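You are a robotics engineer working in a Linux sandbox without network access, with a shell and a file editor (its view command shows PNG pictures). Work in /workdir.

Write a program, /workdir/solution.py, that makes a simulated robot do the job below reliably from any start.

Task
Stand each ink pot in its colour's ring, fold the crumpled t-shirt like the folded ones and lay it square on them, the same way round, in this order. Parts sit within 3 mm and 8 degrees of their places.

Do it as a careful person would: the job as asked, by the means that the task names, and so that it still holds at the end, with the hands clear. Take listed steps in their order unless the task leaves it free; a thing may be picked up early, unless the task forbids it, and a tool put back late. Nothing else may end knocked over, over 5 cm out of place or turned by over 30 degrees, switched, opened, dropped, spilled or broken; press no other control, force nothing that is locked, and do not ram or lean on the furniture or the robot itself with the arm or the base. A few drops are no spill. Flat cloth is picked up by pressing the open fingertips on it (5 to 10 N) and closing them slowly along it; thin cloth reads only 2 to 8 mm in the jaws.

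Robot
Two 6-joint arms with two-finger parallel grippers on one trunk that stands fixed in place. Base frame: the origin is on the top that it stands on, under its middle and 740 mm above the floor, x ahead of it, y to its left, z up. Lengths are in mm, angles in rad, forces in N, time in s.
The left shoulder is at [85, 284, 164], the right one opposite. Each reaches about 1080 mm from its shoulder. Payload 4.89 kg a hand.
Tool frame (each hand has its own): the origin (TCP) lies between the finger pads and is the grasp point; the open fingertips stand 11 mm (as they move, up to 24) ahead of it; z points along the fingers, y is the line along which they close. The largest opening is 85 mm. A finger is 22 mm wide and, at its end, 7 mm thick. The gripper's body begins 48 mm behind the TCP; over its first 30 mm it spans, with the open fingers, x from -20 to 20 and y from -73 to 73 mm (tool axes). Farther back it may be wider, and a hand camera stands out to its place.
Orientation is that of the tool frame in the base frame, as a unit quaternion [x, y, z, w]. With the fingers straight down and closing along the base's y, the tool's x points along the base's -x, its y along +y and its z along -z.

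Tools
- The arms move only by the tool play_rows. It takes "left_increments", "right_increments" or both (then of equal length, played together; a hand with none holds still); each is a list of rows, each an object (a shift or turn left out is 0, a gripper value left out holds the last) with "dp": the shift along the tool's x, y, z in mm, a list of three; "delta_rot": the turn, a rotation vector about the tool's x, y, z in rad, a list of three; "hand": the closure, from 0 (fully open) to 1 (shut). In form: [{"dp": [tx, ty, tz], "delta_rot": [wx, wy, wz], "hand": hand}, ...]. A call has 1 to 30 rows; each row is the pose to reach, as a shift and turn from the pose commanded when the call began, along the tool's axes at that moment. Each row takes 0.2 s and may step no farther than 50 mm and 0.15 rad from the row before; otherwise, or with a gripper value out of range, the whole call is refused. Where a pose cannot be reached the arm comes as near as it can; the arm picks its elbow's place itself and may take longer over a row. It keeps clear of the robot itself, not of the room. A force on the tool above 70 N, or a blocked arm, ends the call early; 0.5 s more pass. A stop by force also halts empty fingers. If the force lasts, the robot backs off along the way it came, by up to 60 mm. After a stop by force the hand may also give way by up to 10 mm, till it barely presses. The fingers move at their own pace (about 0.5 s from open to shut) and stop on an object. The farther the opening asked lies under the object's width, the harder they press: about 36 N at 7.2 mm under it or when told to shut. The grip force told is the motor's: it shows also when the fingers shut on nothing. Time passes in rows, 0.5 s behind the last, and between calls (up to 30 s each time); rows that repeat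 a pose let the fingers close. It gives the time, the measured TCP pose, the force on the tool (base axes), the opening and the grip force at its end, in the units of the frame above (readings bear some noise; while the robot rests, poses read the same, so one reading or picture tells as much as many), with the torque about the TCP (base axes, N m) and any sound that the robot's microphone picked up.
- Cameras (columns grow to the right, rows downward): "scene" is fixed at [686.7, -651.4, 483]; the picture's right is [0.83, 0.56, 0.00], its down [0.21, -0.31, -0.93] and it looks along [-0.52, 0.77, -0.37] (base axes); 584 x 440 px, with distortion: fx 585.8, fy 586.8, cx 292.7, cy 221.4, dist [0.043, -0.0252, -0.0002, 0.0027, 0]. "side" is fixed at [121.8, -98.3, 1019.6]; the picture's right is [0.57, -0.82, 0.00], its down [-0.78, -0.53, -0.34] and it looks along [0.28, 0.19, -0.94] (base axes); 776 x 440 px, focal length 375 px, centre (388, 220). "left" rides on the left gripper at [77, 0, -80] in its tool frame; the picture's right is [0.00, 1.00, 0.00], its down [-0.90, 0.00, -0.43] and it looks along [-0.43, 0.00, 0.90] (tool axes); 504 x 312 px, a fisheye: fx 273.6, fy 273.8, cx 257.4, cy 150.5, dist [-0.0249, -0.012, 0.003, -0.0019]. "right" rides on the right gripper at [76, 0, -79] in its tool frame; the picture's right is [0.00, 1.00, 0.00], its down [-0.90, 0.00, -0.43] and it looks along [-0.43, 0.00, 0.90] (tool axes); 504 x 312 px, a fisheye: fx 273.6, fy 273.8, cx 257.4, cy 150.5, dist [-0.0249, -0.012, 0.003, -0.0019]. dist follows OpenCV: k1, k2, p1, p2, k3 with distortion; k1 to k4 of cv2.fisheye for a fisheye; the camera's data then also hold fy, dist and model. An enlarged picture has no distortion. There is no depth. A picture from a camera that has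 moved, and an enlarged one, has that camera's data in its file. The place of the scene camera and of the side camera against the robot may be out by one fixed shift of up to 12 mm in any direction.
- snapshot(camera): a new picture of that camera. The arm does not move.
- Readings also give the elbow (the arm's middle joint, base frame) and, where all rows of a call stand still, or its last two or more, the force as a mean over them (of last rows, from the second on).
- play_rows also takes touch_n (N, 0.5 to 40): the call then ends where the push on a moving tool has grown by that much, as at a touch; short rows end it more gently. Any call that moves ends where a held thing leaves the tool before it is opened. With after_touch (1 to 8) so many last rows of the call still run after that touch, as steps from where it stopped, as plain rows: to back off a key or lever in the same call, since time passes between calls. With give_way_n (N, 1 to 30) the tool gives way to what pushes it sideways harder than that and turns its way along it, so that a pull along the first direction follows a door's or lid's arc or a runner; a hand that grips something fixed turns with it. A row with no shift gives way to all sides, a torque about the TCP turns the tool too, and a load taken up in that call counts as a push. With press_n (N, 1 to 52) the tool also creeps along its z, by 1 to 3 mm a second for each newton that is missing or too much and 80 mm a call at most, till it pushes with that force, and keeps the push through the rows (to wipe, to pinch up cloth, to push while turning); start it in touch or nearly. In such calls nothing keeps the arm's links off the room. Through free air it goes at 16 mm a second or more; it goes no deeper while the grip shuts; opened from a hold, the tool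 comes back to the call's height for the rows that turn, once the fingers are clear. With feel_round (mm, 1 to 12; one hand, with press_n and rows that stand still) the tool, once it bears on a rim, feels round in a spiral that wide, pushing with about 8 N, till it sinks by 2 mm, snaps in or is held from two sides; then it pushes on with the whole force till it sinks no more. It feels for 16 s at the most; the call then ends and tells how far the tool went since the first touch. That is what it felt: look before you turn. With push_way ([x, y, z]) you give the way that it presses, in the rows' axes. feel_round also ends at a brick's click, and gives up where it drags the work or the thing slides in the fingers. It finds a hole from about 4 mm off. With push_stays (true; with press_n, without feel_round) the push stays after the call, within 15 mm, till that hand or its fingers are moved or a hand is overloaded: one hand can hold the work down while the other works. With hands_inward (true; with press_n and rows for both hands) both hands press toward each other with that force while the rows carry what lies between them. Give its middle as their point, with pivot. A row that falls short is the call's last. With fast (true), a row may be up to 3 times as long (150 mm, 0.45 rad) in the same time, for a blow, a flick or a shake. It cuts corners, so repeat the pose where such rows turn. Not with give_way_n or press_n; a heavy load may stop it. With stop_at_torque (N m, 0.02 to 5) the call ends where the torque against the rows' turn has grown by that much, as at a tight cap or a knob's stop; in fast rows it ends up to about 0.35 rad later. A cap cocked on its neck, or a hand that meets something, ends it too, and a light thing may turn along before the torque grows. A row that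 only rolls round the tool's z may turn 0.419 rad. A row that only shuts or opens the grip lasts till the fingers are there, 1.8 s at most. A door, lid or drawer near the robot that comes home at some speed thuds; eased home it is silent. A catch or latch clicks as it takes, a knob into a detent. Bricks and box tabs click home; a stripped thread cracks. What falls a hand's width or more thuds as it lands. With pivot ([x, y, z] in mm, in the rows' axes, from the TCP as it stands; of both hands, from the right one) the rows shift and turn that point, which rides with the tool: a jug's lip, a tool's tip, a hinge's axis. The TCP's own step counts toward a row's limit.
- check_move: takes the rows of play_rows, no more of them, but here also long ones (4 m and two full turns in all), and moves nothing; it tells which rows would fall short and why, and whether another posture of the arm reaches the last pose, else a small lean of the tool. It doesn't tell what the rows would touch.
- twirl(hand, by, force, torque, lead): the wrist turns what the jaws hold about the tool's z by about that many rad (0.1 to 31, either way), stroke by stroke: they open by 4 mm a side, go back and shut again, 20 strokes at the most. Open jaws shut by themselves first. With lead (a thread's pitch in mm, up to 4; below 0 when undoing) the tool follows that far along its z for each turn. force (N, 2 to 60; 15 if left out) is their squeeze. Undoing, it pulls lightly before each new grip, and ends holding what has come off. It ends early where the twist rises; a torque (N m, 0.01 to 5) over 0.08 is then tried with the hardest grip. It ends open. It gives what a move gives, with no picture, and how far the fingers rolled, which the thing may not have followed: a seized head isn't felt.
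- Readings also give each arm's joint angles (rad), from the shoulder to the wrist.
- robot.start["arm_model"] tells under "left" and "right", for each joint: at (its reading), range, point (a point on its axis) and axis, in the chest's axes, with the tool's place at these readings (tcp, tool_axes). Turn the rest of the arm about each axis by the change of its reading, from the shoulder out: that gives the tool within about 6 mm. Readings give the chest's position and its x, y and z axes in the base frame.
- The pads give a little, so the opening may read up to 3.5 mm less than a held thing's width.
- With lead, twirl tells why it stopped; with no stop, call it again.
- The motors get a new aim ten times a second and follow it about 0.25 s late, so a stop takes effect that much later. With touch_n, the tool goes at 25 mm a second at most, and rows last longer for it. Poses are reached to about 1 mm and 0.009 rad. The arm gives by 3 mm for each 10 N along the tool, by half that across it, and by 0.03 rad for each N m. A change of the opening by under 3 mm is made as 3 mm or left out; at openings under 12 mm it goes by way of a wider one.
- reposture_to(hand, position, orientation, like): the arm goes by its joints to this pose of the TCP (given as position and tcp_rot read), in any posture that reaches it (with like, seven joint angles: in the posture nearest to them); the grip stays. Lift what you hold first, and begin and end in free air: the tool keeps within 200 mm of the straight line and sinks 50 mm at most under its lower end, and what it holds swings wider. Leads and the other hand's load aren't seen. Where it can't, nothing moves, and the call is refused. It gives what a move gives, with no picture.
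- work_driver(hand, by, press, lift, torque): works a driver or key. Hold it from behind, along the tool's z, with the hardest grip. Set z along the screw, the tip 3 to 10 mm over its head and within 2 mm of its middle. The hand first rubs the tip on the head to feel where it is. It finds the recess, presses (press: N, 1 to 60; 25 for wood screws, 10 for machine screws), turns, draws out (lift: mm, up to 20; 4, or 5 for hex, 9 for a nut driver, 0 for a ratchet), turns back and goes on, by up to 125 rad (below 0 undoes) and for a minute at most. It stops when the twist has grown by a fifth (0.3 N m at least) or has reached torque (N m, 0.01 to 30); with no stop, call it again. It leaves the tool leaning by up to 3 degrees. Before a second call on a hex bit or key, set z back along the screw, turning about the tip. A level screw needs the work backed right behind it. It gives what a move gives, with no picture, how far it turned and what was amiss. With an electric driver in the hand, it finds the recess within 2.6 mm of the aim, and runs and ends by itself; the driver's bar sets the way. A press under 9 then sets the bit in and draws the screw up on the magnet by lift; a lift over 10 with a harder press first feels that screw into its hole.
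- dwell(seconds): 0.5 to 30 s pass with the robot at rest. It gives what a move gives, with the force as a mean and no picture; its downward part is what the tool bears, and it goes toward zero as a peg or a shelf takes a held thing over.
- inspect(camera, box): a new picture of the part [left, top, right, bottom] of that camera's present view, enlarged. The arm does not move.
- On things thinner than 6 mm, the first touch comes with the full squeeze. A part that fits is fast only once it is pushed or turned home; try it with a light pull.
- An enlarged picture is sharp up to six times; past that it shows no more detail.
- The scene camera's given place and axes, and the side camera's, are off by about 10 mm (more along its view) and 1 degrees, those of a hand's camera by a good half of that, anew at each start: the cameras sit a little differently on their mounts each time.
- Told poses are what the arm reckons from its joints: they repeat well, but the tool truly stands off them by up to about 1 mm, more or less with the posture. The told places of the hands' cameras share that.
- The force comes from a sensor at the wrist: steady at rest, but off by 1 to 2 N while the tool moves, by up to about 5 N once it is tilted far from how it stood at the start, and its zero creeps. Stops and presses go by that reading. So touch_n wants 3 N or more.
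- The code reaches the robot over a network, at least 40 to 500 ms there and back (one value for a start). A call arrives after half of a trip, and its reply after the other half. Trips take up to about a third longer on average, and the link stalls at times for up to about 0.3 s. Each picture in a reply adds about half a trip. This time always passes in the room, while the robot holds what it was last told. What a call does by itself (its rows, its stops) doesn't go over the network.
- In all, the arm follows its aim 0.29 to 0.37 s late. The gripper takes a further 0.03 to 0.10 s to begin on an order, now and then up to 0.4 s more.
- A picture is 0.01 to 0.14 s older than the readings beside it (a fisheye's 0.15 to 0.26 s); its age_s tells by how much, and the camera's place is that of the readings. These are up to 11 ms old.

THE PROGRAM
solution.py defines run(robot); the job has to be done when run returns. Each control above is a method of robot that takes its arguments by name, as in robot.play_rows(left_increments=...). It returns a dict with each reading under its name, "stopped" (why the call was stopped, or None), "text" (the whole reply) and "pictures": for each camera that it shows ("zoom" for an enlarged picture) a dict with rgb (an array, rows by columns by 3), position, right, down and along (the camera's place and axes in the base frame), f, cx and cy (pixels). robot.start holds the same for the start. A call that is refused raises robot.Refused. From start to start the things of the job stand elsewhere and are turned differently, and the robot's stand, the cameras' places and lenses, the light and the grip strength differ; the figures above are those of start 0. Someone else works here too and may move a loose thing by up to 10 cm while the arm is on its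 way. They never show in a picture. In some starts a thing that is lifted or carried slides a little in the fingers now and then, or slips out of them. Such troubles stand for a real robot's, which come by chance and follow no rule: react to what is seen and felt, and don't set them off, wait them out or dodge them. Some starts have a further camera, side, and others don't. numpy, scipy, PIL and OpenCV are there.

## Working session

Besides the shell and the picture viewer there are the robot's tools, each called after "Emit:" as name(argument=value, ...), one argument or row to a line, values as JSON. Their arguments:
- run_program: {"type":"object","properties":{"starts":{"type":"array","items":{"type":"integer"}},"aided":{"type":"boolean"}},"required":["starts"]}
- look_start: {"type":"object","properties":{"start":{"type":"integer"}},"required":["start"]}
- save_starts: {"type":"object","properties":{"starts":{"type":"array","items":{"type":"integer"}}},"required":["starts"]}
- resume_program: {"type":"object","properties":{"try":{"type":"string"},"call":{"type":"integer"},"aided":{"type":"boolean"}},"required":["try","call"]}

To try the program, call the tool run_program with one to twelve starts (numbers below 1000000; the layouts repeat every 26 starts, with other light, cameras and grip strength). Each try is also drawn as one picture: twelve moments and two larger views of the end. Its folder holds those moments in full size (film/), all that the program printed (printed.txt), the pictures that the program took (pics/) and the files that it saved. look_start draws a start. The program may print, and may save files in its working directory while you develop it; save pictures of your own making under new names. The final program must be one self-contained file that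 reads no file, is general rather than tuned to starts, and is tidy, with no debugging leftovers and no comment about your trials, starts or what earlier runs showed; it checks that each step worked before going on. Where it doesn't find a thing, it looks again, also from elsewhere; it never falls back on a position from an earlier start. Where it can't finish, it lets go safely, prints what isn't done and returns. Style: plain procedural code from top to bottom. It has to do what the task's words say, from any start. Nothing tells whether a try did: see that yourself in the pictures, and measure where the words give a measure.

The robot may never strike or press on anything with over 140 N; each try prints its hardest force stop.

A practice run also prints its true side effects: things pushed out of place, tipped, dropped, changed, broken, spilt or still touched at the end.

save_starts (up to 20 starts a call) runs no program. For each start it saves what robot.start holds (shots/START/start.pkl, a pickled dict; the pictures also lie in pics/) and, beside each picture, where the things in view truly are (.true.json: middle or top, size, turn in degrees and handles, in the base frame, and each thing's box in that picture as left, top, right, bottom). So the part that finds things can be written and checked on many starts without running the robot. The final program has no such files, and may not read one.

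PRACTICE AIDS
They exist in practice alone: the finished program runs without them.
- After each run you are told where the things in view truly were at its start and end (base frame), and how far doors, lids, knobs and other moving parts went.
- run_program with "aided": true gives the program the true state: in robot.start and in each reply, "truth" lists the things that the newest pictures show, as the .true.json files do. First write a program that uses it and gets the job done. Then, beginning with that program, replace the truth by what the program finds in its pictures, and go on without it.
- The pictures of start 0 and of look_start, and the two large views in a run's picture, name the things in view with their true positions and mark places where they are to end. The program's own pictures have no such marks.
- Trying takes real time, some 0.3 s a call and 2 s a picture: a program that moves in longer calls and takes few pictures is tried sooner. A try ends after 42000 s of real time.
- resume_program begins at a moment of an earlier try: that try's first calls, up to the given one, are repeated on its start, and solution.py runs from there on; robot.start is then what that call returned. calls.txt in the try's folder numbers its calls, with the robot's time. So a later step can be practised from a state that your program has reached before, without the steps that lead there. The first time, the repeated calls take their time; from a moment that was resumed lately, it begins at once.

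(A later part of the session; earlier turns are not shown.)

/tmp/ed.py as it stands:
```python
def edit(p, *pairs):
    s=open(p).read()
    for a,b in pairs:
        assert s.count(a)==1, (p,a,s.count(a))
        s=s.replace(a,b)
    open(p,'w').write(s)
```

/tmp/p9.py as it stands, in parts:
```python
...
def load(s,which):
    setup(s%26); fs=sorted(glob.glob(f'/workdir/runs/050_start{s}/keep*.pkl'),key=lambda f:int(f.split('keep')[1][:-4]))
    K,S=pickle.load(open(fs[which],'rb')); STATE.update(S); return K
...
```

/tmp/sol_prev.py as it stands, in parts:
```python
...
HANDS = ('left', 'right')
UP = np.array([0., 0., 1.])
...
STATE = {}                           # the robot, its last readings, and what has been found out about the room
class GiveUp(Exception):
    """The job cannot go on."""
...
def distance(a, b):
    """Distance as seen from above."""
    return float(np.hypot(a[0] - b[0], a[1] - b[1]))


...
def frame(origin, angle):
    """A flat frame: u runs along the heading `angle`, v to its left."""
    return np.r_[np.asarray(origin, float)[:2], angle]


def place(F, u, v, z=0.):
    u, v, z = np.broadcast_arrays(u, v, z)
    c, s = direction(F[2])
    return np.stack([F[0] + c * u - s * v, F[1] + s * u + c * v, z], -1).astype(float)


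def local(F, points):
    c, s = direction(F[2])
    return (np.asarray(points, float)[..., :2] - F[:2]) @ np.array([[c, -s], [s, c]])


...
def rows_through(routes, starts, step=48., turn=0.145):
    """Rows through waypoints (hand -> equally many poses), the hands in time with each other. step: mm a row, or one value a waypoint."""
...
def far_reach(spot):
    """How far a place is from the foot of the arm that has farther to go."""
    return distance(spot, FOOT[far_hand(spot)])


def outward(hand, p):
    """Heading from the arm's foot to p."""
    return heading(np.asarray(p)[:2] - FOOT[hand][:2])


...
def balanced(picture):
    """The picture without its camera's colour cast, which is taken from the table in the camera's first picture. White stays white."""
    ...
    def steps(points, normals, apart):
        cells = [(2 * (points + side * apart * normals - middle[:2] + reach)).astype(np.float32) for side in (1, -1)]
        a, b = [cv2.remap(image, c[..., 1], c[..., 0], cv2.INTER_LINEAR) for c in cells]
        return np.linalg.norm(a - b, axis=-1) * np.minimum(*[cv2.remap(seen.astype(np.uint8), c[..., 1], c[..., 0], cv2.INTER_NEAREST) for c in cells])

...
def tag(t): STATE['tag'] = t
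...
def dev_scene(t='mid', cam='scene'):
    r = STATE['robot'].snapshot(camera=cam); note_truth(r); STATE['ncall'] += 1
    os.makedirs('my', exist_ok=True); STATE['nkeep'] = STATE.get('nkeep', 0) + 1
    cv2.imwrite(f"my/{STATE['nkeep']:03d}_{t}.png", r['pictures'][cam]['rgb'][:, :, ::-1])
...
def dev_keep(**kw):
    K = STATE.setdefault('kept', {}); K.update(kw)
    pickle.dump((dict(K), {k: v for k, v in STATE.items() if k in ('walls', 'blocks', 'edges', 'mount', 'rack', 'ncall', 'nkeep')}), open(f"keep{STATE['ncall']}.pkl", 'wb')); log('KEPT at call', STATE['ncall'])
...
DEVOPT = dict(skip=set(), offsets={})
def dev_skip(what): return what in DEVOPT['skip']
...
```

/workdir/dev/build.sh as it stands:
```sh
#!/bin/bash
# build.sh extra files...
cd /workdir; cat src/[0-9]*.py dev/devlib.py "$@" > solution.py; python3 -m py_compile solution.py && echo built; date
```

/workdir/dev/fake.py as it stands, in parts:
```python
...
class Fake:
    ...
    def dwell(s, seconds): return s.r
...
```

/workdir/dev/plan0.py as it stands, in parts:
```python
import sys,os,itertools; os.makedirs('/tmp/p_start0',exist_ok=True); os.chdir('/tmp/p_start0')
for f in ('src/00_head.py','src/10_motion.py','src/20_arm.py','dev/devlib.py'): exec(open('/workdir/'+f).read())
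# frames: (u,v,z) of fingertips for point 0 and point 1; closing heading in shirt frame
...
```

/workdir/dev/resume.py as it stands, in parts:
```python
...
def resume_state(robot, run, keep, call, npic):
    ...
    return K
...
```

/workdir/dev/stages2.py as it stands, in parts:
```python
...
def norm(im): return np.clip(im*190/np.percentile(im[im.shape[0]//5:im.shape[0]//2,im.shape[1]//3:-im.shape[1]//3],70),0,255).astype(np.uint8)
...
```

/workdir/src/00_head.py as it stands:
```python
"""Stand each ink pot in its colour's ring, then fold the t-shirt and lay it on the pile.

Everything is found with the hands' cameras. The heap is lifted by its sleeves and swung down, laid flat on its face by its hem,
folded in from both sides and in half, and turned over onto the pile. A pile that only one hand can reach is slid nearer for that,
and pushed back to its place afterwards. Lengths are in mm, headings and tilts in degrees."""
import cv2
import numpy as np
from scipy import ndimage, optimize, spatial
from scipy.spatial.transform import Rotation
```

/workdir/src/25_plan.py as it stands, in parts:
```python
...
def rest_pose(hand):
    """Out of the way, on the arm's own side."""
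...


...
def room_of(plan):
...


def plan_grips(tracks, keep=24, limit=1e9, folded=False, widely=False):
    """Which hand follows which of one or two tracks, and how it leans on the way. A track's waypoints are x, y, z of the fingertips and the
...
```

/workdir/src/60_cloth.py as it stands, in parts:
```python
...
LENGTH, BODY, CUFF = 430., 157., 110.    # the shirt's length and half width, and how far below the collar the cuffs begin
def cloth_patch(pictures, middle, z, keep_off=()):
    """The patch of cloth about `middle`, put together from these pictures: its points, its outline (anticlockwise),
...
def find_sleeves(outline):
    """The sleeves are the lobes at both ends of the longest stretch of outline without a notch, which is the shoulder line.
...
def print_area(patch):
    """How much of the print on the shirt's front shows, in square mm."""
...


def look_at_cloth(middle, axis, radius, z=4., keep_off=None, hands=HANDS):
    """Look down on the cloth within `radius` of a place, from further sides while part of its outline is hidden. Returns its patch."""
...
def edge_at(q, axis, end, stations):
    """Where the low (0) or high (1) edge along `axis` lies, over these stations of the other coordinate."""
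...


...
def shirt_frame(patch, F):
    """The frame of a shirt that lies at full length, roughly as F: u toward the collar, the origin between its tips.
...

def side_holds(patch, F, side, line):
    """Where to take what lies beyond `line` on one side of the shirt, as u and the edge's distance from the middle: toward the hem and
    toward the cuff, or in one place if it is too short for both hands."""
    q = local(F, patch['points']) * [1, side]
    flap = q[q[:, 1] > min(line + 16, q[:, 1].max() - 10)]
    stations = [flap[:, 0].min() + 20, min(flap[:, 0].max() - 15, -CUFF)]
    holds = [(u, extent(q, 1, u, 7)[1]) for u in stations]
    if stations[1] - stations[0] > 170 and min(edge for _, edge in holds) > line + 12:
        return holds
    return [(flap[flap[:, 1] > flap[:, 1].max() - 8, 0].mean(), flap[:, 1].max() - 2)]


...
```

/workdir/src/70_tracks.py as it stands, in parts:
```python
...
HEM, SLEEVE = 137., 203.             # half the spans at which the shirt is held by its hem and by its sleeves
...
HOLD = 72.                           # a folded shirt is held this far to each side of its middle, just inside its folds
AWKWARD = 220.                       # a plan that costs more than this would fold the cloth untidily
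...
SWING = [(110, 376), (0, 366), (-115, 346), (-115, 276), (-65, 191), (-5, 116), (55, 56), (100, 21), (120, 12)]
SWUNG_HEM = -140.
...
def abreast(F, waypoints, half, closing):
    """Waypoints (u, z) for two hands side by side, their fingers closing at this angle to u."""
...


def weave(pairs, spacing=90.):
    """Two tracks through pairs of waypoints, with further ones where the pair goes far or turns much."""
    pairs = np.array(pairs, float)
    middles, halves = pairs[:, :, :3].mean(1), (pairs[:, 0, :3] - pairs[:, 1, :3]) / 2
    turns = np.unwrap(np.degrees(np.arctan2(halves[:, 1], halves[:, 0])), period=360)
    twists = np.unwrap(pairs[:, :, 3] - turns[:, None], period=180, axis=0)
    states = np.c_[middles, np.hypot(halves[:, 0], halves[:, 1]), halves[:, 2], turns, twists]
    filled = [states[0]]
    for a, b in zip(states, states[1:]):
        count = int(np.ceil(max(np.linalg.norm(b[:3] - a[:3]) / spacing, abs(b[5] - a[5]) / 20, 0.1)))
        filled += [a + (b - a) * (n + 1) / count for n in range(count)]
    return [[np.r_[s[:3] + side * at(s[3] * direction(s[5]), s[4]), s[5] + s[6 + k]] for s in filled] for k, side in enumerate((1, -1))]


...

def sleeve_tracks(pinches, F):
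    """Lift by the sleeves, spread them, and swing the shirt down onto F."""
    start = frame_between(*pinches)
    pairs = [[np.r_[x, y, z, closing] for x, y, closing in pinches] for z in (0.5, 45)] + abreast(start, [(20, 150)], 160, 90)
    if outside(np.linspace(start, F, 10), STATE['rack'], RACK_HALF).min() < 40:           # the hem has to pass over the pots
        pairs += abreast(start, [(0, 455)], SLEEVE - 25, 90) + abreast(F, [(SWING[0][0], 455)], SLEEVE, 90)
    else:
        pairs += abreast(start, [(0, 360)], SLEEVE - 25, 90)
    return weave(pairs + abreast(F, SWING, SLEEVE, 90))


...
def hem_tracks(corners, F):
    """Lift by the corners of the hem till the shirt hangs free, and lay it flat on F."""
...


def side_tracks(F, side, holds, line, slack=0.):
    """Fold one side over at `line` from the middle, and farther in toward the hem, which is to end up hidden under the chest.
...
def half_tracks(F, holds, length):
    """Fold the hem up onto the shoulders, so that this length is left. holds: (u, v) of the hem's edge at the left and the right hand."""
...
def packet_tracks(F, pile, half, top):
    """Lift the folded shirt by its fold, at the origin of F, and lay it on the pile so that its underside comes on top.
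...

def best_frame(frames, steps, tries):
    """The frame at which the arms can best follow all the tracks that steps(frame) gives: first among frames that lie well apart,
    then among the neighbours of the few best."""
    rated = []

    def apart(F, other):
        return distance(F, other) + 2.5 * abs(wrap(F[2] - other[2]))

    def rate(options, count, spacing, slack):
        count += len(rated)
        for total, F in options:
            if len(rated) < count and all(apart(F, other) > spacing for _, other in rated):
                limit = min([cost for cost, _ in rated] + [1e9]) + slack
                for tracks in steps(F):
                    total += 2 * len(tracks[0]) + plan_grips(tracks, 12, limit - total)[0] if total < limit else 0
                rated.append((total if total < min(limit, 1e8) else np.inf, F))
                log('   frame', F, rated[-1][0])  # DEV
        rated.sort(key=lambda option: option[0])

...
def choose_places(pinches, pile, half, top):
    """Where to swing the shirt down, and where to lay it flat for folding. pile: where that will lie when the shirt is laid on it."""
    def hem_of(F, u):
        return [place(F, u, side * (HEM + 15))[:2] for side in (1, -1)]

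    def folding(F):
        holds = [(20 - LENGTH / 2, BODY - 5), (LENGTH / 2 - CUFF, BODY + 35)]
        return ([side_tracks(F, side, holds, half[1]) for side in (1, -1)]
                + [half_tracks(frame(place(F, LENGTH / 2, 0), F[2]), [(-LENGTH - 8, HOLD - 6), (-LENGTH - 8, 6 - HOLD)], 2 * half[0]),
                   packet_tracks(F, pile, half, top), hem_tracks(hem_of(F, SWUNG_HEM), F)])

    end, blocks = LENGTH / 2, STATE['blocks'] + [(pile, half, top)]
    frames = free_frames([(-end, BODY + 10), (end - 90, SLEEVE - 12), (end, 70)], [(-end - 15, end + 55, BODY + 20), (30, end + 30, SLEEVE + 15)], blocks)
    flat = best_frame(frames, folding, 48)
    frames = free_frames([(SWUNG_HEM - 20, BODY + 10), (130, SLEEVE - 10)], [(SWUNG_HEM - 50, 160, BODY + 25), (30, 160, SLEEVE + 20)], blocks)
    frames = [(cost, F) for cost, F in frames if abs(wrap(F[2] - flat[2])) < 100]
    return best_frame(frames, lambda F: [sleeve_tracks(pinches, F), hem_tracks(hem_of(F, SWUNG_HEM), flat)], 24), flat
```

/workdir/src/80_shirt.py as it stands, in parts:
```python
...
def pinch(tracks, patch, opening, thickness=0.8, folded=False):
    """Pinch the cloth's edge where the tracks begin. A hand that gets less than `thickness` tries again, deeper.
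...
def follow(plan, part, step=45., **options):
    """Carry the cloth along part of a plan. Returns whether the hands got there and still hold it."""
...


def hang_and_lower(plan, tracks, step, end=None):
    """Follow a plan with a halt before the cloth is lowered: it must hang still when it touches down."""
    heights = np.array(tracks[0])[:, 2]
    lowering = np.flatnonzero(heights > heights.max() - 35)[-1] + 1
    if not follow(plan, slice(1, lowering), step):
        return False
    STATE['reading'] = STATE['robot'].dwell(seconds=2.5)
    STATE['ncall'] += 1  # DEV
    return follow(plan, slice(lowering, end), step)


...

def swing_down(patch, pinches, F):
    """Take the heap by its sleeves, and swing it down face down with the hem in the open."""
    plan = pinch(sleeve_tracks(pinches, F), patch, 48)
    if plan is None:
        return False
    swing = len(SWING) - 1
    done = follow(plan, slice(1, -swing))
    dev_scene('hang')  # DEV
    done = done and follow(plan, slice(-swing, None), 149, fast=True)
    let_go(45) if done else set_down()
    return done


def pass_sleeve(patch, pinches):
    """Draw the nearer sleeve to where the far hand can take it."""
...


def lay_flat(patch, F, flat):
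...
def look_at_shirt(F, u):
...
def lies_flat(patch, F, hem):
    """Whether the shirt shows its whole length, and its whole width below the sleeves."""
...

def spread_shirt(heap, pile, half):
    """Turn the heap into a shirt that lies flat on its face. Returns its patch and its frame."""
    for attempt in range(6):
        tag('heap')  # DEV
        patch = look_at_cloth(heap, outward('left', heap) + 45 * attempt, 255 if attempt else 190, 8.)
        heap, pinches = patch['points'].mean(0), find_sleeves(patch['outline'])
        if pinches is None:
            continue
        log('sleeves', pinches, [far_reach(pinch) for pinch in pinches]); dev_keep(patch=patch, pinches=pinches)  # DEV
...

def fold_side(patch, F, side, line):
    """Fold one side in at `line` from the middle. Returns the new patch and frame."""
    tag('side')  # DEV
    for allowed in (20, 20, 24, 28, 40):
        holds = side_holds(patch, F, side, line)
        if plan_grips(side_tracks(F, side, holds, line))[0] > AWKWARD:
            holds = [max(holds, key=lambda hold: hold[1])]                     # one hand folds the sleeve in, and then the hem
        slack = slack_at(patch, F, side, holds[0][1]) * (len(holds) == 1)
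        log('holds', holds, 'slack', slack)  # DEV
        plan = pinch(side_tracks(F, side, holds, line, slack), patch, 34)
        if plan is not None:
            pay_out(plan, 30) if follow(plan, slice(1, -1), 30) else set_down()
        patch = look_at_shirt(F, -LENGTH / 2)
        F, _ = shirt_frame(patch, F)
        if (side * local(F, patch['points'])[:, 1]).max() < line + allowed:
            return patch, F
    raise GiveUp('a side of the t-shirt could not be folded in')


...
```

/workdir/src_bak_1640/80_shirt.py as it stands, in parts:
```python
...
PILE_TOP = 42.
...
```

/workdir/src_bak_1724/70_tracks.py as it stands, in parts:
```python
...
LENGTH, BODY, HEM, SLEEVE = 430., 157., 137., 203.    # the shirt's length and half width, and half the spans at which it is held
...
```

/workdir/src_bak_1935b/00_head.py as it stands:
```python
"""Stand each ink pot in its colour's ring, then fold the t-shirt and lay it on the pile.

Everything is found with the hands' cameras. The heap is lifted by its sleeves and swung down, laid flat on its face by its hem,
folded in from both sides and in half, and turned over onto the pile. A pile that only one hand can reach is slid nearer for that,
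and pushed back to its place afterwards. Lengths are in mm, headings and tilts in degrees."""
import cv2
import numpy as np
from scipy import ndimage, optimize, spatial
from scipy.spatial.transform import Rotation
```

View /workdir/view/a.png

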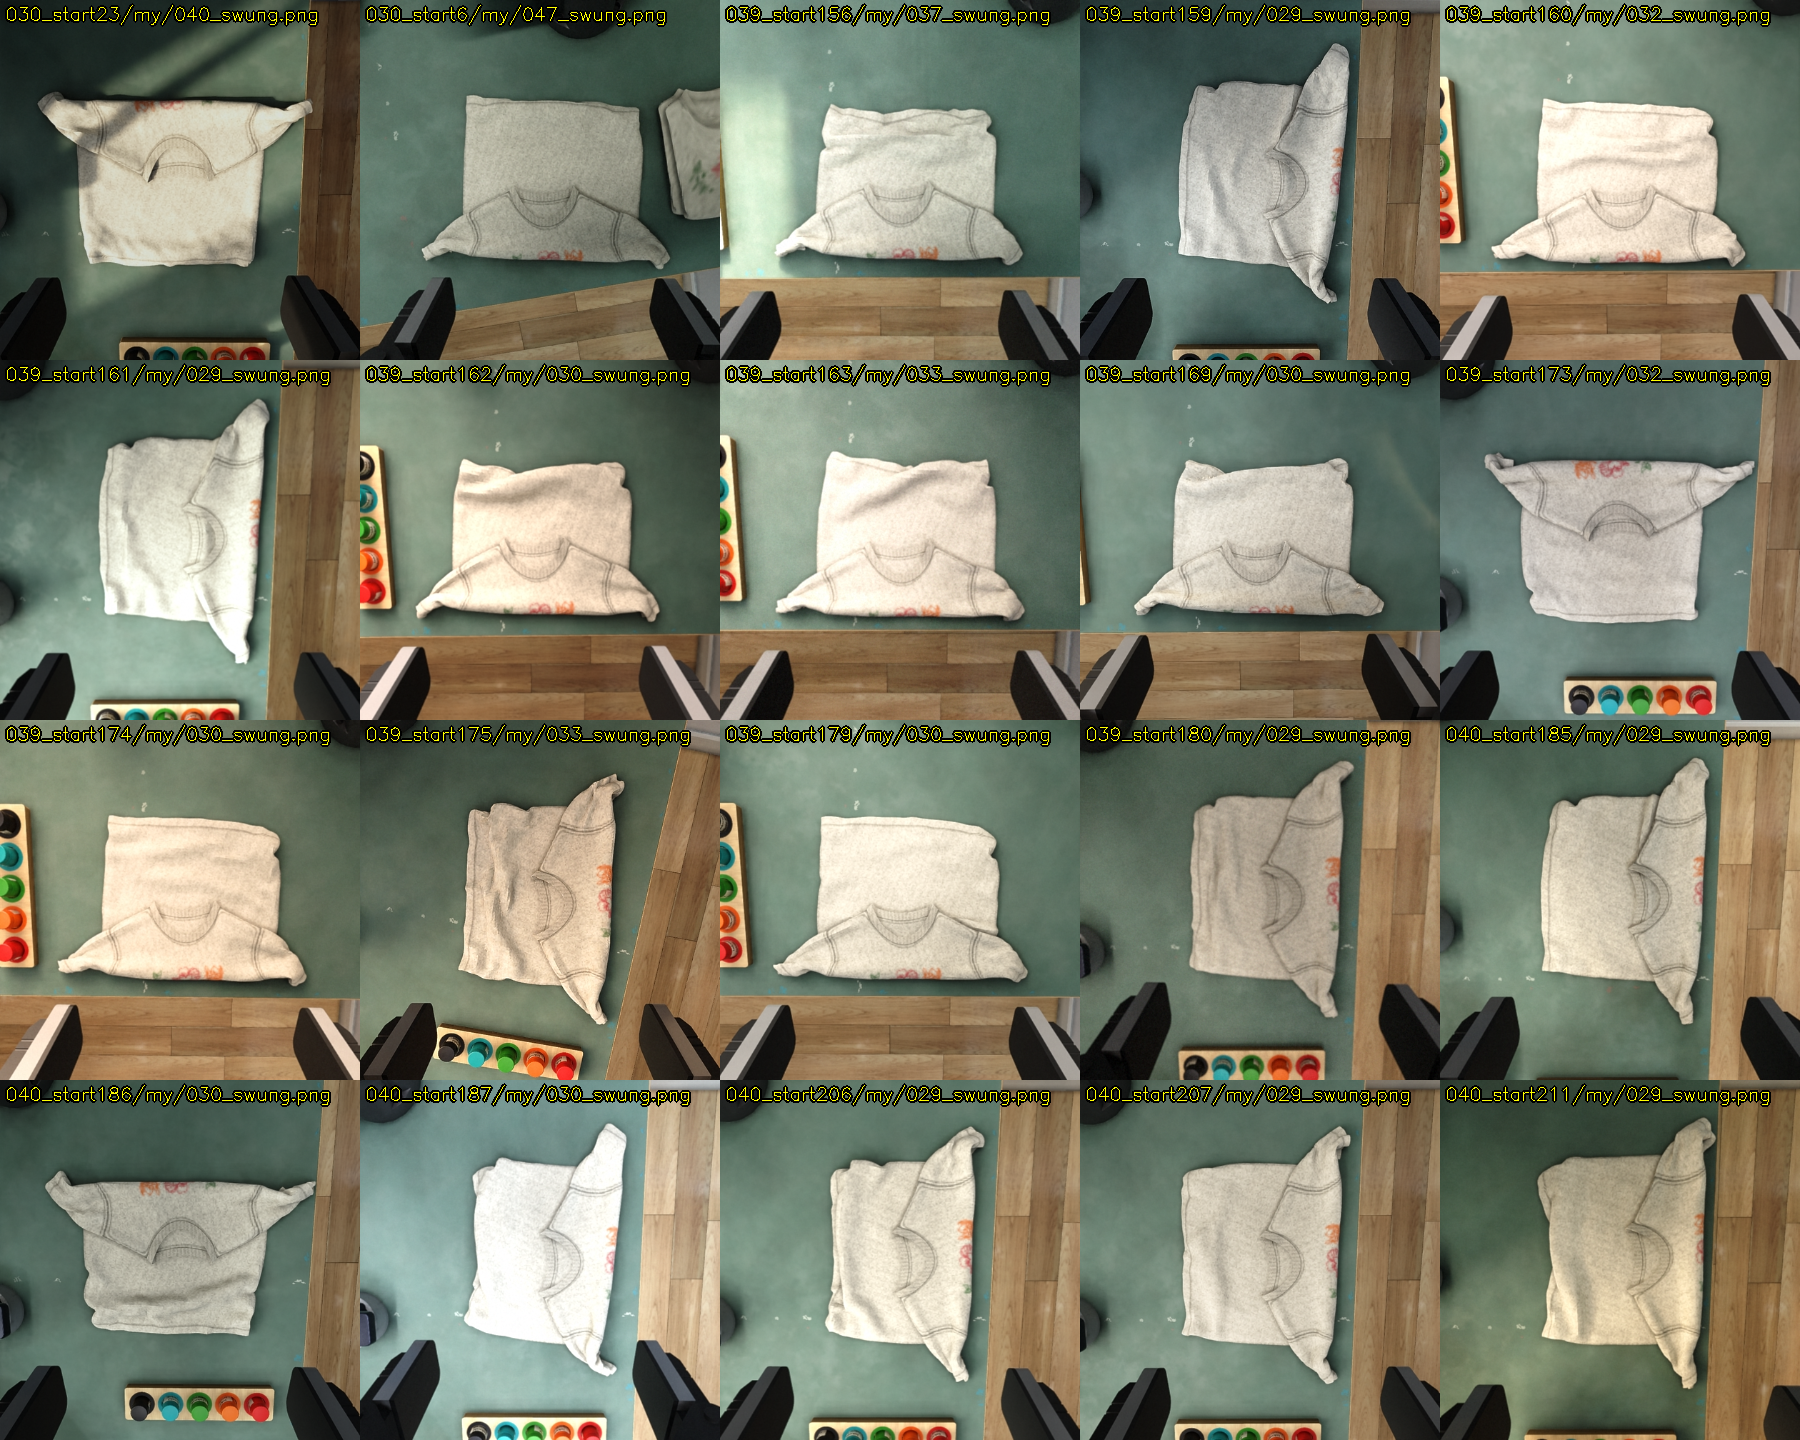

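```bash
cd /workdir; cat dev/resume.py; cat dev/x48.py; grep -n "SWUNG_HEM =" src_bak_1724/70_tracks.py; for r in 030_start23 030_start6; do grep -B3 -A12 -m1 "'fast': True" runs/$r/log.txt | grep -E "^  #|TRUTH" | cut -c1-230 | sed 's/F=\[[^]]*\]//g'; done; sed -n 86,95p runs/051_start376/calls.txt | cut -c1-150; grep -n "call 8[0-9]\|call 9[0-3]\|#8[0-9] \|#9[0-3] " runs/051_start376/log.txt | cut -c1-120
```

```text
class Wrapped:
    def __init__(self, robot, start): self._r, self.start = robot, start
    def __getattr__(self, n): return getattr(self._r, n)
def resume_state(robot, run, keep, call, npic):
    K, S = pickle.load(open(f'/workdir/runs/{run}/keep{keep}.pkl', 'rb'))
    s = int(run.split('start')[-1])
    STATE.update(S); STATE.update({'robot': Wrapped(robot, pickle.load(open(f'/workdir/shots/{s % 26}/start.pkl', 'rb'))), 'reading': robot.start, 'looked again': False, 'ncall': call, 'nkeep': npic})
    return K
def old_patch(run, names, middle, z=4.):
    P = [pickle.load(open(f'/workdir/runs/{run}/my/{n}.pkl', 'rb'))[0] for n in names]
    return cloth_patch(P, middle, z, [b[:2] for b in STATE['blocks']])
def side_view(target, yaw, hand='left', pitch=38, dist=250, box=(110, 50, 400, 260)):
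    R = down(yaw, pitch); p = np.asarray(target, float) - dist * (R @ [-0.43, 0, 0.9]) - R @ [77., 0, -80]
    room = room_alone(hand, p, R)[0]; log('side view room', room, p)
    if room > 10 and p[2] > 60:
        travel_alone(hand, (p, R), opening=OPENING); take(hand, list(box))

def both():
    r = STATE['robot'].snapshot(camera='left')
    t = sorted([t for t in r.get('truth') or [] if t['name'].startswith('folded')], key=lambda t: -t['centre'][2])
    return [np.r_[local(TT, x['centre']), x['yaw'] - TT[2]] for x in t]
def run(robot):
    global TT
    STATE.update({'robot': robot, 'reading': robot.start, 'walls': [], 'blocks': [], 'edges': [], 'mount': {hand: np.zeros(6) for hand in HANDS}, 'gains': {}})
    TT = T = true_room(); top = np.array([362., 614, 91])
    V = [(46, 8, 16), (46, 8, 7), (20, 8, 7), (46, 16, 7), (46, 4.5, 7), (62, 8, 7)]
    V = V[START // 26 % 6:] + V[:START // 26 % 6]
    R = down(T[2] + 64, 42)
    for d, N, step in V:
        for sign in (-1, 1):
            p = tip_pose(place(T, top[0] - 4, top[1] + sign * d, 42), R)[0]
            if 'first' not in STATE: travel_alone('left', (p + 50 * UP, R), opening=0); STATE['first'] = 1
            else: move({'left': [(p + 50 * UP, R)]})
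            b = both()
            if len(b) < 2: log('unseen'); return
            move({'left': [(p - 14 * UP, R)]}, 14, touch_n=5)
            play({'left': [pose('left')] * 10}, press_n=N, push_way=(-R[2]).tolist())
            p = pose('left')[0]; go = at(sign * direction(T[2] + 90), 0)
            move({'left': [(p + 8 * go, R), (p + 110 * go, R)]}, [min(step, 16 if step > 10 else 3), step], press_n=N, push_way=(-R[2]).tolist())
            F = STATE['reading']['left_force']
            move({'left': [raised(pose('left'), 55)]})
            a = both()
            if len(a) < 2: log('unseen'); return
            top = a[0]
            log('RES', d, N, step, sign, 'top', a[0] - b[0], 'low', a[1] - b[1], 'slip', (a[0] - b[0] - a[1] + b[1])[1] * sign, 'offset', (a[0] - a[1])[:2], F)
9:SWUNG_HEM = -140.
  #107 t=262.3 real=1241 rows=5  l:[388, 241, 27] e=1  w=5.6 r:[434, 23, 28] e=2  w=4.3  
  #108 t=267.8 real=1499 rows=23  l:[170, 154, 396] e=1  w=5.3 r:[557, 158, 398] e=4  w=4.3  
  #110 t=270.6 real=1602 rows=8 {'fast': True} l:[164, 168, 35] e=1  w=5.3 r:[560, 169, 36] e=2  w=4.3  
  #111 t=271.8 real=1643 rows=1  l:[163, 168, 34] e=1  w=45.0 r:[560, 170, 37] e=1  w=45.0  
  #112 t=272.8 real=1668 rows=1  l:[163, 168, 70] e=1  w=45.3 r:[560, 170, 71] e=0  w=45.0  
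  #113 t=278.6 real=1712 rows=24  l:[356, 0, 436] e=3  w=85.2 r:[430, -728, 261] e=2  w=45.0  
 TRUTH {'centre': [347, 83, 7], 'top_z': 36.0, 'own_corners': [[473, -94, 13], [200, -92, 9], [140, 168, 8], [569, 176, 1]], 'lies_open': 0.6, 'neck': [356, 60, 6]}
  #115 t=258.5 real=1119 rows=5  l:[259, 292, 29] e=1  w=4.4 r:[338, 81, 28] e=2  w=4.8  
  #116 t=263.5 real=1370 rows=19  l:[516, 484, 402] e=2  w=4.4 r:[441, 88, 398] e=4  w=4.4  
  #118 t=267.0 real=1509 rows=8 {'fast': True} l:[524, 486, 37] e=2  w=4.4 r:[452, 84, 37] e=1  w=4.4  
  #119 t=268.6 real=1556 rows=1  l:[525, 485, 37] e=1  w=44.4 r:[452, 84, 36] e=0  w=44.4  
  #120 t=269.9 real=1588 rows=1  l:[525, 486, 71] e=1  w=44.4 r:[452, 83, 71] e=0  w=44.4  
  #121 t=276.7 real=1621 rows=28  l:[417, 297, 438] e=2  w=85.2 r:[427, -728, 262] e=2  w=44.4  
 TRUTH {'centre': [407, 305, 7], 'top_z': 36.0, 'own_corners': [[192, 197, 5], [272, 476, 6], [529, 485, 1], [457, 71, 8]], 'lies_open': 0.6, 'neck': [382, 300, 6]}
86 170.7 s play_rows
87 171.6 s play_rows
88 178.1 s play_rows
89 180.1 s play_rows
90 180.2 s inspect
91 216.2 s play_rows
92 216.3 s snapshot
93 218.8 s play_rows
94 226.1 s play_rows
95 230.6 s play_rows
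239:  #80 t=159.0 real=160 rows=6  l:[815, 619, 308] e=1 F=[-0.1, 0.0, -0.8]  w=85.3 r:[428, -728, 261] e=1 F=[0.0, -0.4
240:  pic my/030_heap call 81
244:KEPT at call 81
248:  #82 t=164.2 real=163 rows=21  l:[769, 454, 74] e=1 F=[-0.2, -0.1, 0.7]  w=48.2 r:[428, -729, 259] e=1 F=[0.1, -0.4
249:  pic my/031_heap call 83
251:  #84 t=166.6 real=180 rows=5  l:[770, 454, 28] e=3 F=[1.0, 0.2, 4.8]  w=4.0  
252:  #85 t=169.7 real=228 rows=12  l:[670, 332, 30] e=2 F=[0.0, -0.4, 0.7]  w=3.6  
253:  #86 t=170.7 real=239 rows=1  l:[670, 332, 30] e=0 F=[-0.2, -0.4, 0.5]  w=44.6 r:[428, -729, 259] e=0 F=[0.0, -0.4,
254:  #87 t=171.6 real=248 rows=1  l:[670, 332, 66] e=1 F=[0.0, 0.4, -0.2]  w=44.6 r:[427, -728, 295] e=1 F=[-0.1, -0.2,
256:  #88 t=178.1 real=252 rows=29  l:[766, 537, 381] e=2 F=[-0.2, -0.1, -0.7]  w=85.0 r:[428, -729, 266] e=1 F=[-0.1, -
257:  #89 t=180.1 real=254 rows=7  l:[774, 594, 449] e=1 F=[0.2, -0.2, -0.5]  w=85.0 r:[428, -729, 260] e=1 F=[0.0, -0.8
258:  pic my/032_heap call 90
262:KEPT at call 90
397:KEPT at call 90
401:  #91 t=216.2 real=461 rows=26  l:[852, 670, 75] e=2 F=[0.3, -0.4, 0.3]  w=47.5 r:[675, 304, 74] e=5 F=[0.4, -0.8, -
402:  pic my/033_heap call 92
404:  #93 t=218.8 real=488 rows=5  l:[851, 671, 27] e=2 F=[0.3, -0.9, 2.8]  w=5.0 r:[680, 304, 28] e=0 F=[0.7, -0.3, -0.
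```

```bash
cd /workdir && cp -r src src_bak_2135 && python3 - <<'E'
exec(open('/tmp/ed.py').read())
edit('src/70_tracks.py',
('''def weave(pairs, spacing=90.):
    """Two tracks through pairs of waypoints, with further ones where the pair goes far or turns much."""''',
'''def weave(pairs, timed=0):
    """Two tracks through pairs of waypoints, with further ones where the pair goes far or turns much.
    The last `timed` legs are to take one row each, and stay whole."""'''),
('''    for a, b in zip(states, states[1:]):
        count = int(np.ceil(max(np.linalg.norm(b[:3] - a[:3]) / spacing, abs(b[5] - a[5]) / 20, 0.1)))
''','''    for left, a, b in zip(range(len(states) - 1, 0, -1), states, states[1:]):
        count = 1 if left <= timed else int(np.ceil(max(np.linalg.norm(b[:3] - a[:3]) / 90, abs(b[5] - a[5]) / 20, 0.1)))
'''),
("    return weave(pairs + abreast(F, SWING, SLEEVE, 90))","    return weave(pairs + abreast(F, SWING, SLEEVE, 90), len(SWING) - 1)"),
('''def best_frame(frames, steps, tries):
    """The frame at which the arms can best follow all the tracks that steps(frame) gives: first among frames that lie well apart,
    then among the neighbours of the few best."""''',
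'''def effort(tracks, limit, way_out):
    """The cost of following these tracks, up to `limit`. way_out(tracks), if given, tells the further cost of getting round an awkward plan."""
    cost = plan_grips(tracks, 12, min(limit, AWKWARD) if way_out else limit)[0]
    return 2 * len(tracks[0]) + cost + (way_out(tracks) if way_out and cost >= AWKWARD else 0)


def best_frame(frames, steps, tries, ways_out=()):
    """The frame at which the arms can best follow all the tracks that steps(frame) gives: first among frames that lie well apart,
    then among the neighbours of the few best. The first steps may have ways out, see effort()."""'''),
('''                for tracks in steps(F):
                    total += 2 * len(tracks[0]) + plan_grips(tracks, 12, limit - total)[0] if total < limit else 0
''','''                for tracks, way_out in zip_longest(steps(F), ways_out):
                    total += effort(tracks, limit - total, way_out) if total < limit else 0
'''),
('''    end, blocks = LENGTH / 2,''','''    def singly(tracks):
        return sum(plan_grips([track], 12)[0] for track in tracks)

    end, blocks = LENGTH / 2,'''),
("    flat = best_frame(frames, folding, 48)","    flat = best_frame(frames, folding, 48, [singly, singly, lambda tracks: AWKWARD])       # the strip can be slid elsewhere for its last fold"),
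)
edit('src/00_head.py',("import cv2\n","from itertools import zip_longest\n\nimport cv2\n"))
edit('src/80_shirt.py',
('''def hang_and_lower(plan, tracks, step, end=None):''','''def hang_still(seconds):
    STATE['reading'] = STATE['robot'].dwell(seconds=seconds)
    STATE['ncall'] += 1  # DEV


def hang_and_lower(plan, tracks, step, end=None):'''),
('''    STATE['reading'] = STATE['robot'].dwell(seconds=2.5)
    STATE['ncall'] += 1  # DEV
    return follow''','''    hang_still(2.5)
    return follow'''),
('''    dev_scene('hang')  # DEV
    done = done and follow(plan, slice(-swing, None), 149, fast=True)
''','''    if done:
        hang_still(1.5)
        done = follow(plan, slice(-swing, None), 149, fast=True)
'''))
E
cat > /tmp/p12.py <<'E'
import sys,glob,pickle,os,time
os.chdir('/workdir'); src=''.join(open(f).read() for f in sorted(glob.glob('src/[0-9]*.py')))
exec(src)
def log(*a): pass
for run in sys.argv[1:]:
    ks=sorted(glob.glob(f'runs/{run}/keep*.pkl'),key=lambda f:int(f.split('keep')[-1][:-4]))
    for f in ks:
        K,S=pickle.load(open(f,'rb'))
        if 'flat' in K: break
    STATE.update(S); STATE['reading']={}
    for h in HANDS:
        p,R=rest_pose(h); STATE['reading'][h+'_position']=p; STATE['reading'][h+'_tcp_rot']=Rotation.from_matrix(R).as_quat()
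    t=time.time(); pile,half=K['pile'],K['half']
    where,flat=choose_places(K['pinches'],pile,half,PILE_TOP)
    print(run,'old',K['swung'],K['flat'],'new',where,flat,'cpu',round(time.time()-t))
    for w,F in ((K['swung'],K['flat']),(where,flat)):
        holds = [(20 - LENGTH / 2, BODY - 5), (LENGTH / 2 - CUFF, BODY + 35)]
        c=lambda t:int(min(plan_grips(t)[0],9999))
        print('    swing',c(sleeve_tracks(K['pinches'],w)),'lay',c(hem_tracks([place(w,SWUNG_HEM,s*(HEM+15))[:2] for s in (1,-1)],F)),
          'sides',[(c(side_tracks(F,s,holds,half[1])),[c([t]) for t in side_tracks(F,s,holds,half[1])]) for s in (1,-1)],
          'half',c(half_tracks(frame(place(F, LENGTH / 2, 0), F[2]), [(-LENGTH - 8, HOLD - 6), (-LENGTH - 8, 6 - HOLD)], 2 * half[0])),'packet',c(packet_tracks(F,pile,half,PILE_TOP)),flush=True)
E
export OMP_NUM_THREADS=1; time python3 /tmp/p12.py 051_start366 051_start376 051_start378 051_start386 051_start365 050_start338
```

```text
051_start366 old [295.  50. -60.] [295.  35. -70.] new [310.  20. -60.] [295.  50. -60.] cpu 65
    swing 152 lay 460 sides [(101, [60, 0]), (1013, [166, 24])] half 935 packet 196
    swing 181 lay 243 sides [(124, [35, 0]), (9999, [124, 10])] half 1781 packet 142
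051_start376 old [370.  20. -50.] [325.  65. -70.] new [340. -25. -40.] [325.  65. -50.] cpu 86
    swing 95 lay 128 sides [(50, [40, 0]), (695, [280, 1])] half 450 packet 94
    swing 96 lay 82 sides [(50, [45, 0]), (836, [38, 0])] half 1370 packet 65
051_start378 old [310.  50. -50.] [355.  80. -60.] new [340.  80. -50.] [340.  80. -50.] cpu 105
    swing 225 lay 491 sides [(119, [6, 0]), (1111, [156, 0])] half 1076 packet 226
    swing 225 lay 339 sides [(200, [34, 0]), (9999, [51, 0])] half 2049 packet 192
051_start386 old [310. 125.   0.] [250. 170.  30.] new [310. 125.   0.] [250. 170.  40.] cpu 37
    swing 42 lay 222 sides [(518, [437, 27]), (17, [17, 0])] half 276 packet 314
    swing 42 lay 191 sides [(495, [353, 88]), (6, [3, 0])] half 475 packet 325
051_start365 old [460. 215.  40.] [460. 185. -50.] new [445. 230.  40.] [460. 185. -50.] cpu 43
    swing 42 lay 124 sides [(6, [6, 0]), (157, [73, 73])] half 212 packet 35
    swing 50 lay 119 sides [(6, [6, 0]), (157, [73, 73])] half 212 packet 35
050_start338 old [385. 110.  10.] [340. 155.  80.] new [400. 125.   0.] [340. 155.  80.] cpu 73
    swing 18 lay 80 sides [(60, [0, 57]), (0, [0, 0])] half 64 packet 152
    swing 13 lay 77 sides [(60, [0, 57]), (0, [0, 0])] half 64 packet 152
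real	7m11.026s
user	7m3.135s
sys	0m3.482s
```

```bash
cd /workdir && for s in 376 378 380 366 375 379; do grep "^edges" runs/051_start$s/log.txt | tail -1; done; grep -A14 "^plan 467.1" runs/051_start378/log.txt | grep -E "why|askew"; grep "   frame" runs/051_start378/log.txt | grep -v inf | sed -n '1,60p' | tr -d '\n' | tr -s ' ' | sed 's/frame//g; s/\.0//g'; cat /tmp/p9.py | head -30
```

```text
edges [[46.0, 1555.4], [136.0, 377.1], [-44.0, 432.2]] walls [[180.0, 235.0], [46.0, 1555.4], [136.0, 377.1]]
edges [[45.0, 1561.3], [135.0, 362.0], [-45.0, 424.3]] walls [[180.0, 235.0], [45.0, 1561.3], [135.0, 362.0]]
edges [[45.0, 1575.4], [135.0, 384.7], [-45.0, 427.1]] walls [[180.0, 235.0], [45.0, 1575.4], [135.0, 384.7]]
edges [[45.5, 1523.2], [135.5, 371.9], [-44.5, 424.5]] walls [[180.0, 235.0], [45.5, 1523.2], [135.5, 371.9]]
edges [[44.5, 1503.8], [134.5, 376.4], [-45.5, 424.0]] walls [[180.0, 235.0], [44.5, 1503.8], [134.5, 376.4]]
edges [[45.0, 1501.9], [135.0, 390.3], [-45.0, 421.4]] walls [[180.0, 235.0], [45.0, 1501.9], [135.0, 390.3]]
   askew {'left': 0.0, 'right': 0.0} room 17.0
      why left 43 {'wall2': [17, 25, [610.0, -59.0, 443.0]]}
  [355, 80, -60] 3352.2  [385, 20, -50] 951.2  [355, 20, -40] 881.7  [370, 50, -60] 1023.1  [355, 80, -50] 880.6  [340, 50, -70] 1057.6  [325, 5, -30] 988.9  [355, -25, -50] 1130  [340, 65, -30] 1032.5  [325, -25, -40] 1009.2  [325, 35, -50] 855.3  [310, 50, -50] 839.7  [355, 80, -60] 3352.2exec(open('/tmp/p4.py').read())
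def load(s,which):
    setup(s%26); fs=sorted(glob.glob(f'/workdir/runs/050_start{s}/keep*.pkl'),key=lambda f:int(f.split('keep')[1][:-4]))
    K,S=pickle.load(open(fs[which],'rb')); STATE.update(S); return K
if sys.argv[0].endswith('p9.py'):
  for s in (340,349,359):
    K=load(s,-2); F,patch=K['F'],K['patch']; q=local(F,patch['points'])
    print(s,F,[(int(heading(n)),int(d)) for n,d in STATE['walls']])
    for inset in (16,10):
        vs = extent(q, 1, q[:, 0].min() + 35, 8)[::-1] - [inset, -inset]
        corners = np.array([edge_at(q, 0, 0, v + np.arange(-9, 10, 3)) for v in vs])
        tr=half_tracks(F,list(zip(corners+1,vs)),223); print('  vs',vs,'corners',corners,desc(tr))
        for hand,track in zip(HANDS,tr):
            print('    ',hand,[(t,int(least_cost(w)) if w else None) for t in (90,-90,70,110,-70,-110) for w in [leanings(hand,track,curtains(tr),t,12)]])
        old=ways_to_follow
        def ways_to_follow(hand,track,cloth,keep,widely): return sorted(filter(None,(leanings(hand,track,cloth,t,keep) for t in (90,-90,70,110,-70,-110))),key=least_cost)
        c,plan=plan_grips(tr,24); print('   no askew',desc(tr)); os.environ.pop('QUIET'); plan and why_room(rows_through(plan,{h:p[0] for h,p in plan.items()})); os.environ['QUIET']='1'
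        ways_to_follow=old
    # slack
    fs=sorted(glob.glob(f'/workdir/runs/050_start{s}/my/*_side.pkl')); 
    for f in fs:
        p=pickle.load(open(f,'rb'))[0]
        if p['rgb'].shape[0]!=504: continue
        G=frame(*{340:((360,-152),-72),349:((445,-150),-60),359:((445,-130),-51)}[s]); P=cloth_patch([balanced(p)],place(G,-215,0),4.,[b[:2] for b in STATE['blocks']]); G,hem=shirt_frame(P,G); q=local(G,P['points'])*[1,-1]
        H=side_holds(P,G,-1,90); print('   side',G,'hem',hem,fmt(H),'slack',edge_at(q,0,0,H[0][1]-np.arange(10,30,5))-hem,[edge_at(q,0,0,[v]).__round__() for v in (-70,-30,0,40,80,120,150)])
```

```bash
cd /workdir && python3 - <<'E'
exec(open('/tmp/ed.py').read())
edit('src/70_tracks.py',
('''def sleeve_tracks(pinches, F):
    """Lift by the sleeves, spread them, and swing the shirt down onto F."""''',
'''def sleeve_tracks(pinches, F, half=SLEEVE):
    """Lift by the sleeves, spread them to `half` on each side, and swing the shirt down onto F."""'''),
("abreast(start, [(0, 455)], SLEEVE - 25, 90) + abreast(F, [(SWING[0][0], 455)], SLEEVE, 90)","abreast(start, [(0, 455)], half - 25, 90) + abreast(F, [(SWING[0][0], 455)], half, 90)"),
("abreast(start, [(0, 360)], SLEEVE - 25, 90)","abreast(start, [(0, 360)], half - 25, 90)"),
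("abreast(start, [(20, 150)], 160, 90)","abreast(start, [(20, 150)], half - 43, 90)"),
("abreast(F, SWING, SLEEVE, 90), len","abreast(F, SWING, half, 90), len"),
)
edit('src/60_cloth.py',
('''def side_holds(''','''def cuff_pinches(patch, F):
    """A pinch (x, y, closing) on the left and on the right sleeve of a shirt that lies spread out."""
    q, u = local(F, patch['points']), -CUFF - 15
    return [np.r_[place(F, u, edge_at(q, 1, end, u + np.arange(-8, 9, 4)) - side * 15)[:2], F[2] + 90] for side, end in ((1, 1), (-1, 0))]


def side_holds('''))
s=open('src/80_shirt.py').read()
a=s.index("def spread_shirt("); b=s.index("def fold_side(")
s=s[:a]+'''def flatten(swung, flat):
    """Lay the shirt that was swung down onto one frame flat on the other. Returns its patch, and its frame if it lies flat on its face."""
    where = swung
    where = DEVOPT.pop('where', where)  # DEV
    for _ in range(6):
        tag('flat' if where is flat else 'swung')  # DEV
        patch = look_at_shirt(where, 0)
        if where is flat:
            F, hem = shirt_frame(patch, flat)
            if print_area(patch) > 300:
                break
            if lies_flat(patch, F, hem):
                return patch, F
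            if hem > 25 - LENGTH:                                      # a hem that is tucked under comes out only with another swing
                pinches = cuff_pinches(patch, F)
                where = swung if swing_down(patch, sleeve_tracks(pinches, swung, distance(*pinches) / 2)) else flat
                continue
        if lay_flat(patch, where, flat):
            where = flat
    return patch, None


def spread_shirt(heap, pile, half):
    """Turn the heap into a shirt that lies flat on its face. Returns its patch and its frame."""
    for attempt in range(6):
        tag('heap')  # DEV
        patch = look_at_cloth(heap, outward('left', heap) + 45 * attempt, 255 if attempt else 190, 8.)
        heap, pinches = patch['points'].mean(0), find_sleeves(patch['outline'])
        if pinches is None:
            continue
        log('sleeves', pinches, [far_reach(pinch) for pinch in pinches]); dev_keep(patch=patch, pinches=pinches)  # DEV
        if min(map(far_reach, pinches)) > 1000:
            pass_sleeve(patch, pinches)
            continue
        if dev_skip('swing'): raise GiveUp('DEV STOP')  # DEV
        swung, flat = choose_places(pinches, pile, half, PILE_TOP)
        dev_keep(swung=swung, flat=flat, pile=pile, half=half)  # DEV
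        if swing_down(patch, sleeve_tracks(pinches, swung)):
            patch, F = flatten(swung, flat)
            if F is not None:
                return patch, F
            heap = patch['points'].mean(0)
    raise GiveUp('the t-shirt could not be spread out')


'''+s[b:]
s=s.replace('''def swing_down(patch, pinches, F):
    """Take the heap by its sleeves, and swing it down face down with the hem in the open."""
    plan = pinch(sleeve_tracks(pinches, F), patch, 48)''','''def swing_down(patch, tracks):
    """Take the shirt by its sleeves, and swing it down face down with the hem in the open."""
    plan = pinch(tracks, patch, 48)''')
open('src/80_shirt.py','w').write(s)
E
cat > dev/r52.py <<'E'
def run(robot):
    K = resume_state(robot, '051_start376', 90, 109, 36); STATE['gains'] = {}
    P = pickle.load(open('/workdir/runs/051_start376/my/001_survey.pkl', 'rb'))[0]
    STATE['gains'] = {h: np.ones(3) for h in HANDS}
    DEVOPT['where'] = K['flat']
    try: log('RESULT', flatten(K['swung'], K['flat'])[1])
    except GiveUp as e: log('GAVE UP', str(e))
E
ls shots | tr '\n' ' '; sed -n 105,112p runs/051_start376/calls.txt; python3 - <<'E'
import pickle,cv2,numpy as np,glob
for f in ('001_survey','002_survey'):
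    P=pickle.load(open(f'/workdir/runs/051_start376/my/{f}.pkl','rb'))[0]; print(P['hand'])
E
dev/build.sh dev/resume.py dev/r52.py
```

```text
0 1 10 11 12 13 14 15 16 17 18 19 2 20 21 22 23 24 25 3 4 5 6 7 8 9 105 250.9 s play_rows
106 253.9 s dwell
107 257.9 s play_rows
108 259.0 s play_rows
109 260.0 s play_rows
110 262.7 s play_rows
111 262.7 s inspect
112 270.9 s play_rows
left
right
built
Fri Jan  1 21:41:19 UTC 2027
```

```bash
cd /workdir && cat > dev/r52.py <<'E'
def run(robot):
    K = resume_state(robot, '051_start376', 90, 109, 36); STATE['gains'] = {}
    for n in ('001', '002'): balanced(pickle.load(open(f'/workdir/runs/051_start376/my/{n}_survey.pkl', 'rb'))[0])
    DEVOPT['where'] = K['flat']
    try: log('RESULT', flatten(K['swung'], K['flat'])[1])
    except GiveUp as e: log('GAVE UP', str(e))
E
dev/build.sh dev/resume.py dev/r52.py; export OMP_NUM_THREADS=1; timeout 100 python3 - <<'E'
import sys,glob,pickle,os,time
os.chdir('/workdir'); exec(''.join(open(f).read() for f in sorted(glob.glob('src/[0-9]*.py'))))
def log(*a): pass
K,S=pickle.load(open('runs/051_start376/keep90.pkl','rb')); STATE.update(S); STATE['reading']={}; STATE['gains']={}
for h in HANDS:
    p,R=rest_pose(h); STATE['reading'][h+'_position']=p; STATE['reading'][h+'_tcp_rot']=Rotation.from_matrix(R).as_quat()
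for n in ('001', '002'): balanced(pickle.load(open(f'/workdir/runs/051_start376/my/{n}_survey.pkl', 'rb'))[0])
P=balanced(pickle.load(open('runs/051_start376/my/037_flat.pkl','rb'))[0])
patch=cloth_patch([P],K['flat'],4.,[b[:2] for b in STATE['blocks']]); F,hem=shirt_frame(patch,K['flat'])
pin=cuff_pinches(patch,F); print(F,hem,pin,distance(*pin)/2)
tr=sleeve_tracks(pin,K['swung'],distance(*pin)/2); c,plan=plan_grips(tr); print(c,room_of(plan))
print(np.round(local(K['swung'],np.array(tr[0])[:,:2])[-10:]).T, np.array(tr[0])[-10:,2])
print(len(rows_through({h:v[-8:] for h,v in plan.items()},{h:v[-9] for h,v in plan.items()},149,.43)['left']))
E
```

```text
built
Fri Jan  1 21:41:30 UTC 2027
[360.99455847 -91.69752852 -70.78227069] -355.8306830580398 [array([494.86609945,  87.34467993,  19.21772931]), array([109.69687525, -46.91908772,  19.21772931])] 203.94980422436547
93.11505503285301 24.616651611790815
[[  68.  110.    0. -115. -115.  -65.   -5.   55.  100.  120.]
 [ 162.  204.  204.  204.  204.  204.  204.  204.  204.  204.]] [368. 376. 366. 346. 276. 191. 116.  56.  21.  12.]
8
```

Emit:
resume_program(
  try="051_start376",
  call=109,
  aided=true,
)

```text
start 376: the program ran to its end; ended at 399 s after 60 calls; force stops 0; side effects: none; picture: runs/052_start376/film.png
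truly, at the start (base frame, mm): red ink pot middle [418.0, 394.0, 25.0], turned 148.0 degrees; orange ink pot middle [626.0, 574.0, 25.0], turned 37.0 degrees; green ink pot middle [646.0, 372.0, 25.0], turned -124.0 degrees; teal ink pot middle [667.0, 282.0, 25.0], turned -82.0 degrees; black ink pot middle [796.0, 324.0, 25.0], turned 96.0 degrees; crumpled cream t-shirt middle [821.0, 580.0, 21.0], its own corners (two of the hem, then the upper outer ends) [[836.0, 541.0, 2.0], [860.0, 542.0, 2.0], [896.0, 640.0, 1.0], [803.0, 444.0, 2.0]], the middle of its top edge [779.0, 554.0, 1.0], 28% lying open; ink pot rack middle [567.0, 246.0, 10.0], turned 45.0 degrees
truly, at the end (base frame, mm): red ink pot middle [642.0, 170.0, 30.0], turned -178.0 degrees; orange ink pot middle [603.0, 208.0, 30.0], turned 12.0 degrees; green ink pot middle [565.0, 247.0, 30.0], turned -128.0 degrees; teal ink pot middle [527.0, 285.0, 30.0], turned -87.0 degrees; black ink pot middle [489.0, 324.0, 30.0], turned 91.0 degrees; crumpled cream t-shirt middle [309.0, 72.0, 5.0], its own corners (two of the hem, then the upper outer ends) [[118.0, 195.0, 2.0], [397.0, 322.0, 6.0], [514.0, 23.0, 1.0], [192.0, -52.0, 1.0]], the middle of its top edge [352.0, -120.0, 2.0], 85% lying open; ink pot rack middle [566.0, 247.0, 10.0], turned 45.0 degrees; grey paint pan middle [221.0, 98.0, -260.0], turned 37.0 degrees
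```

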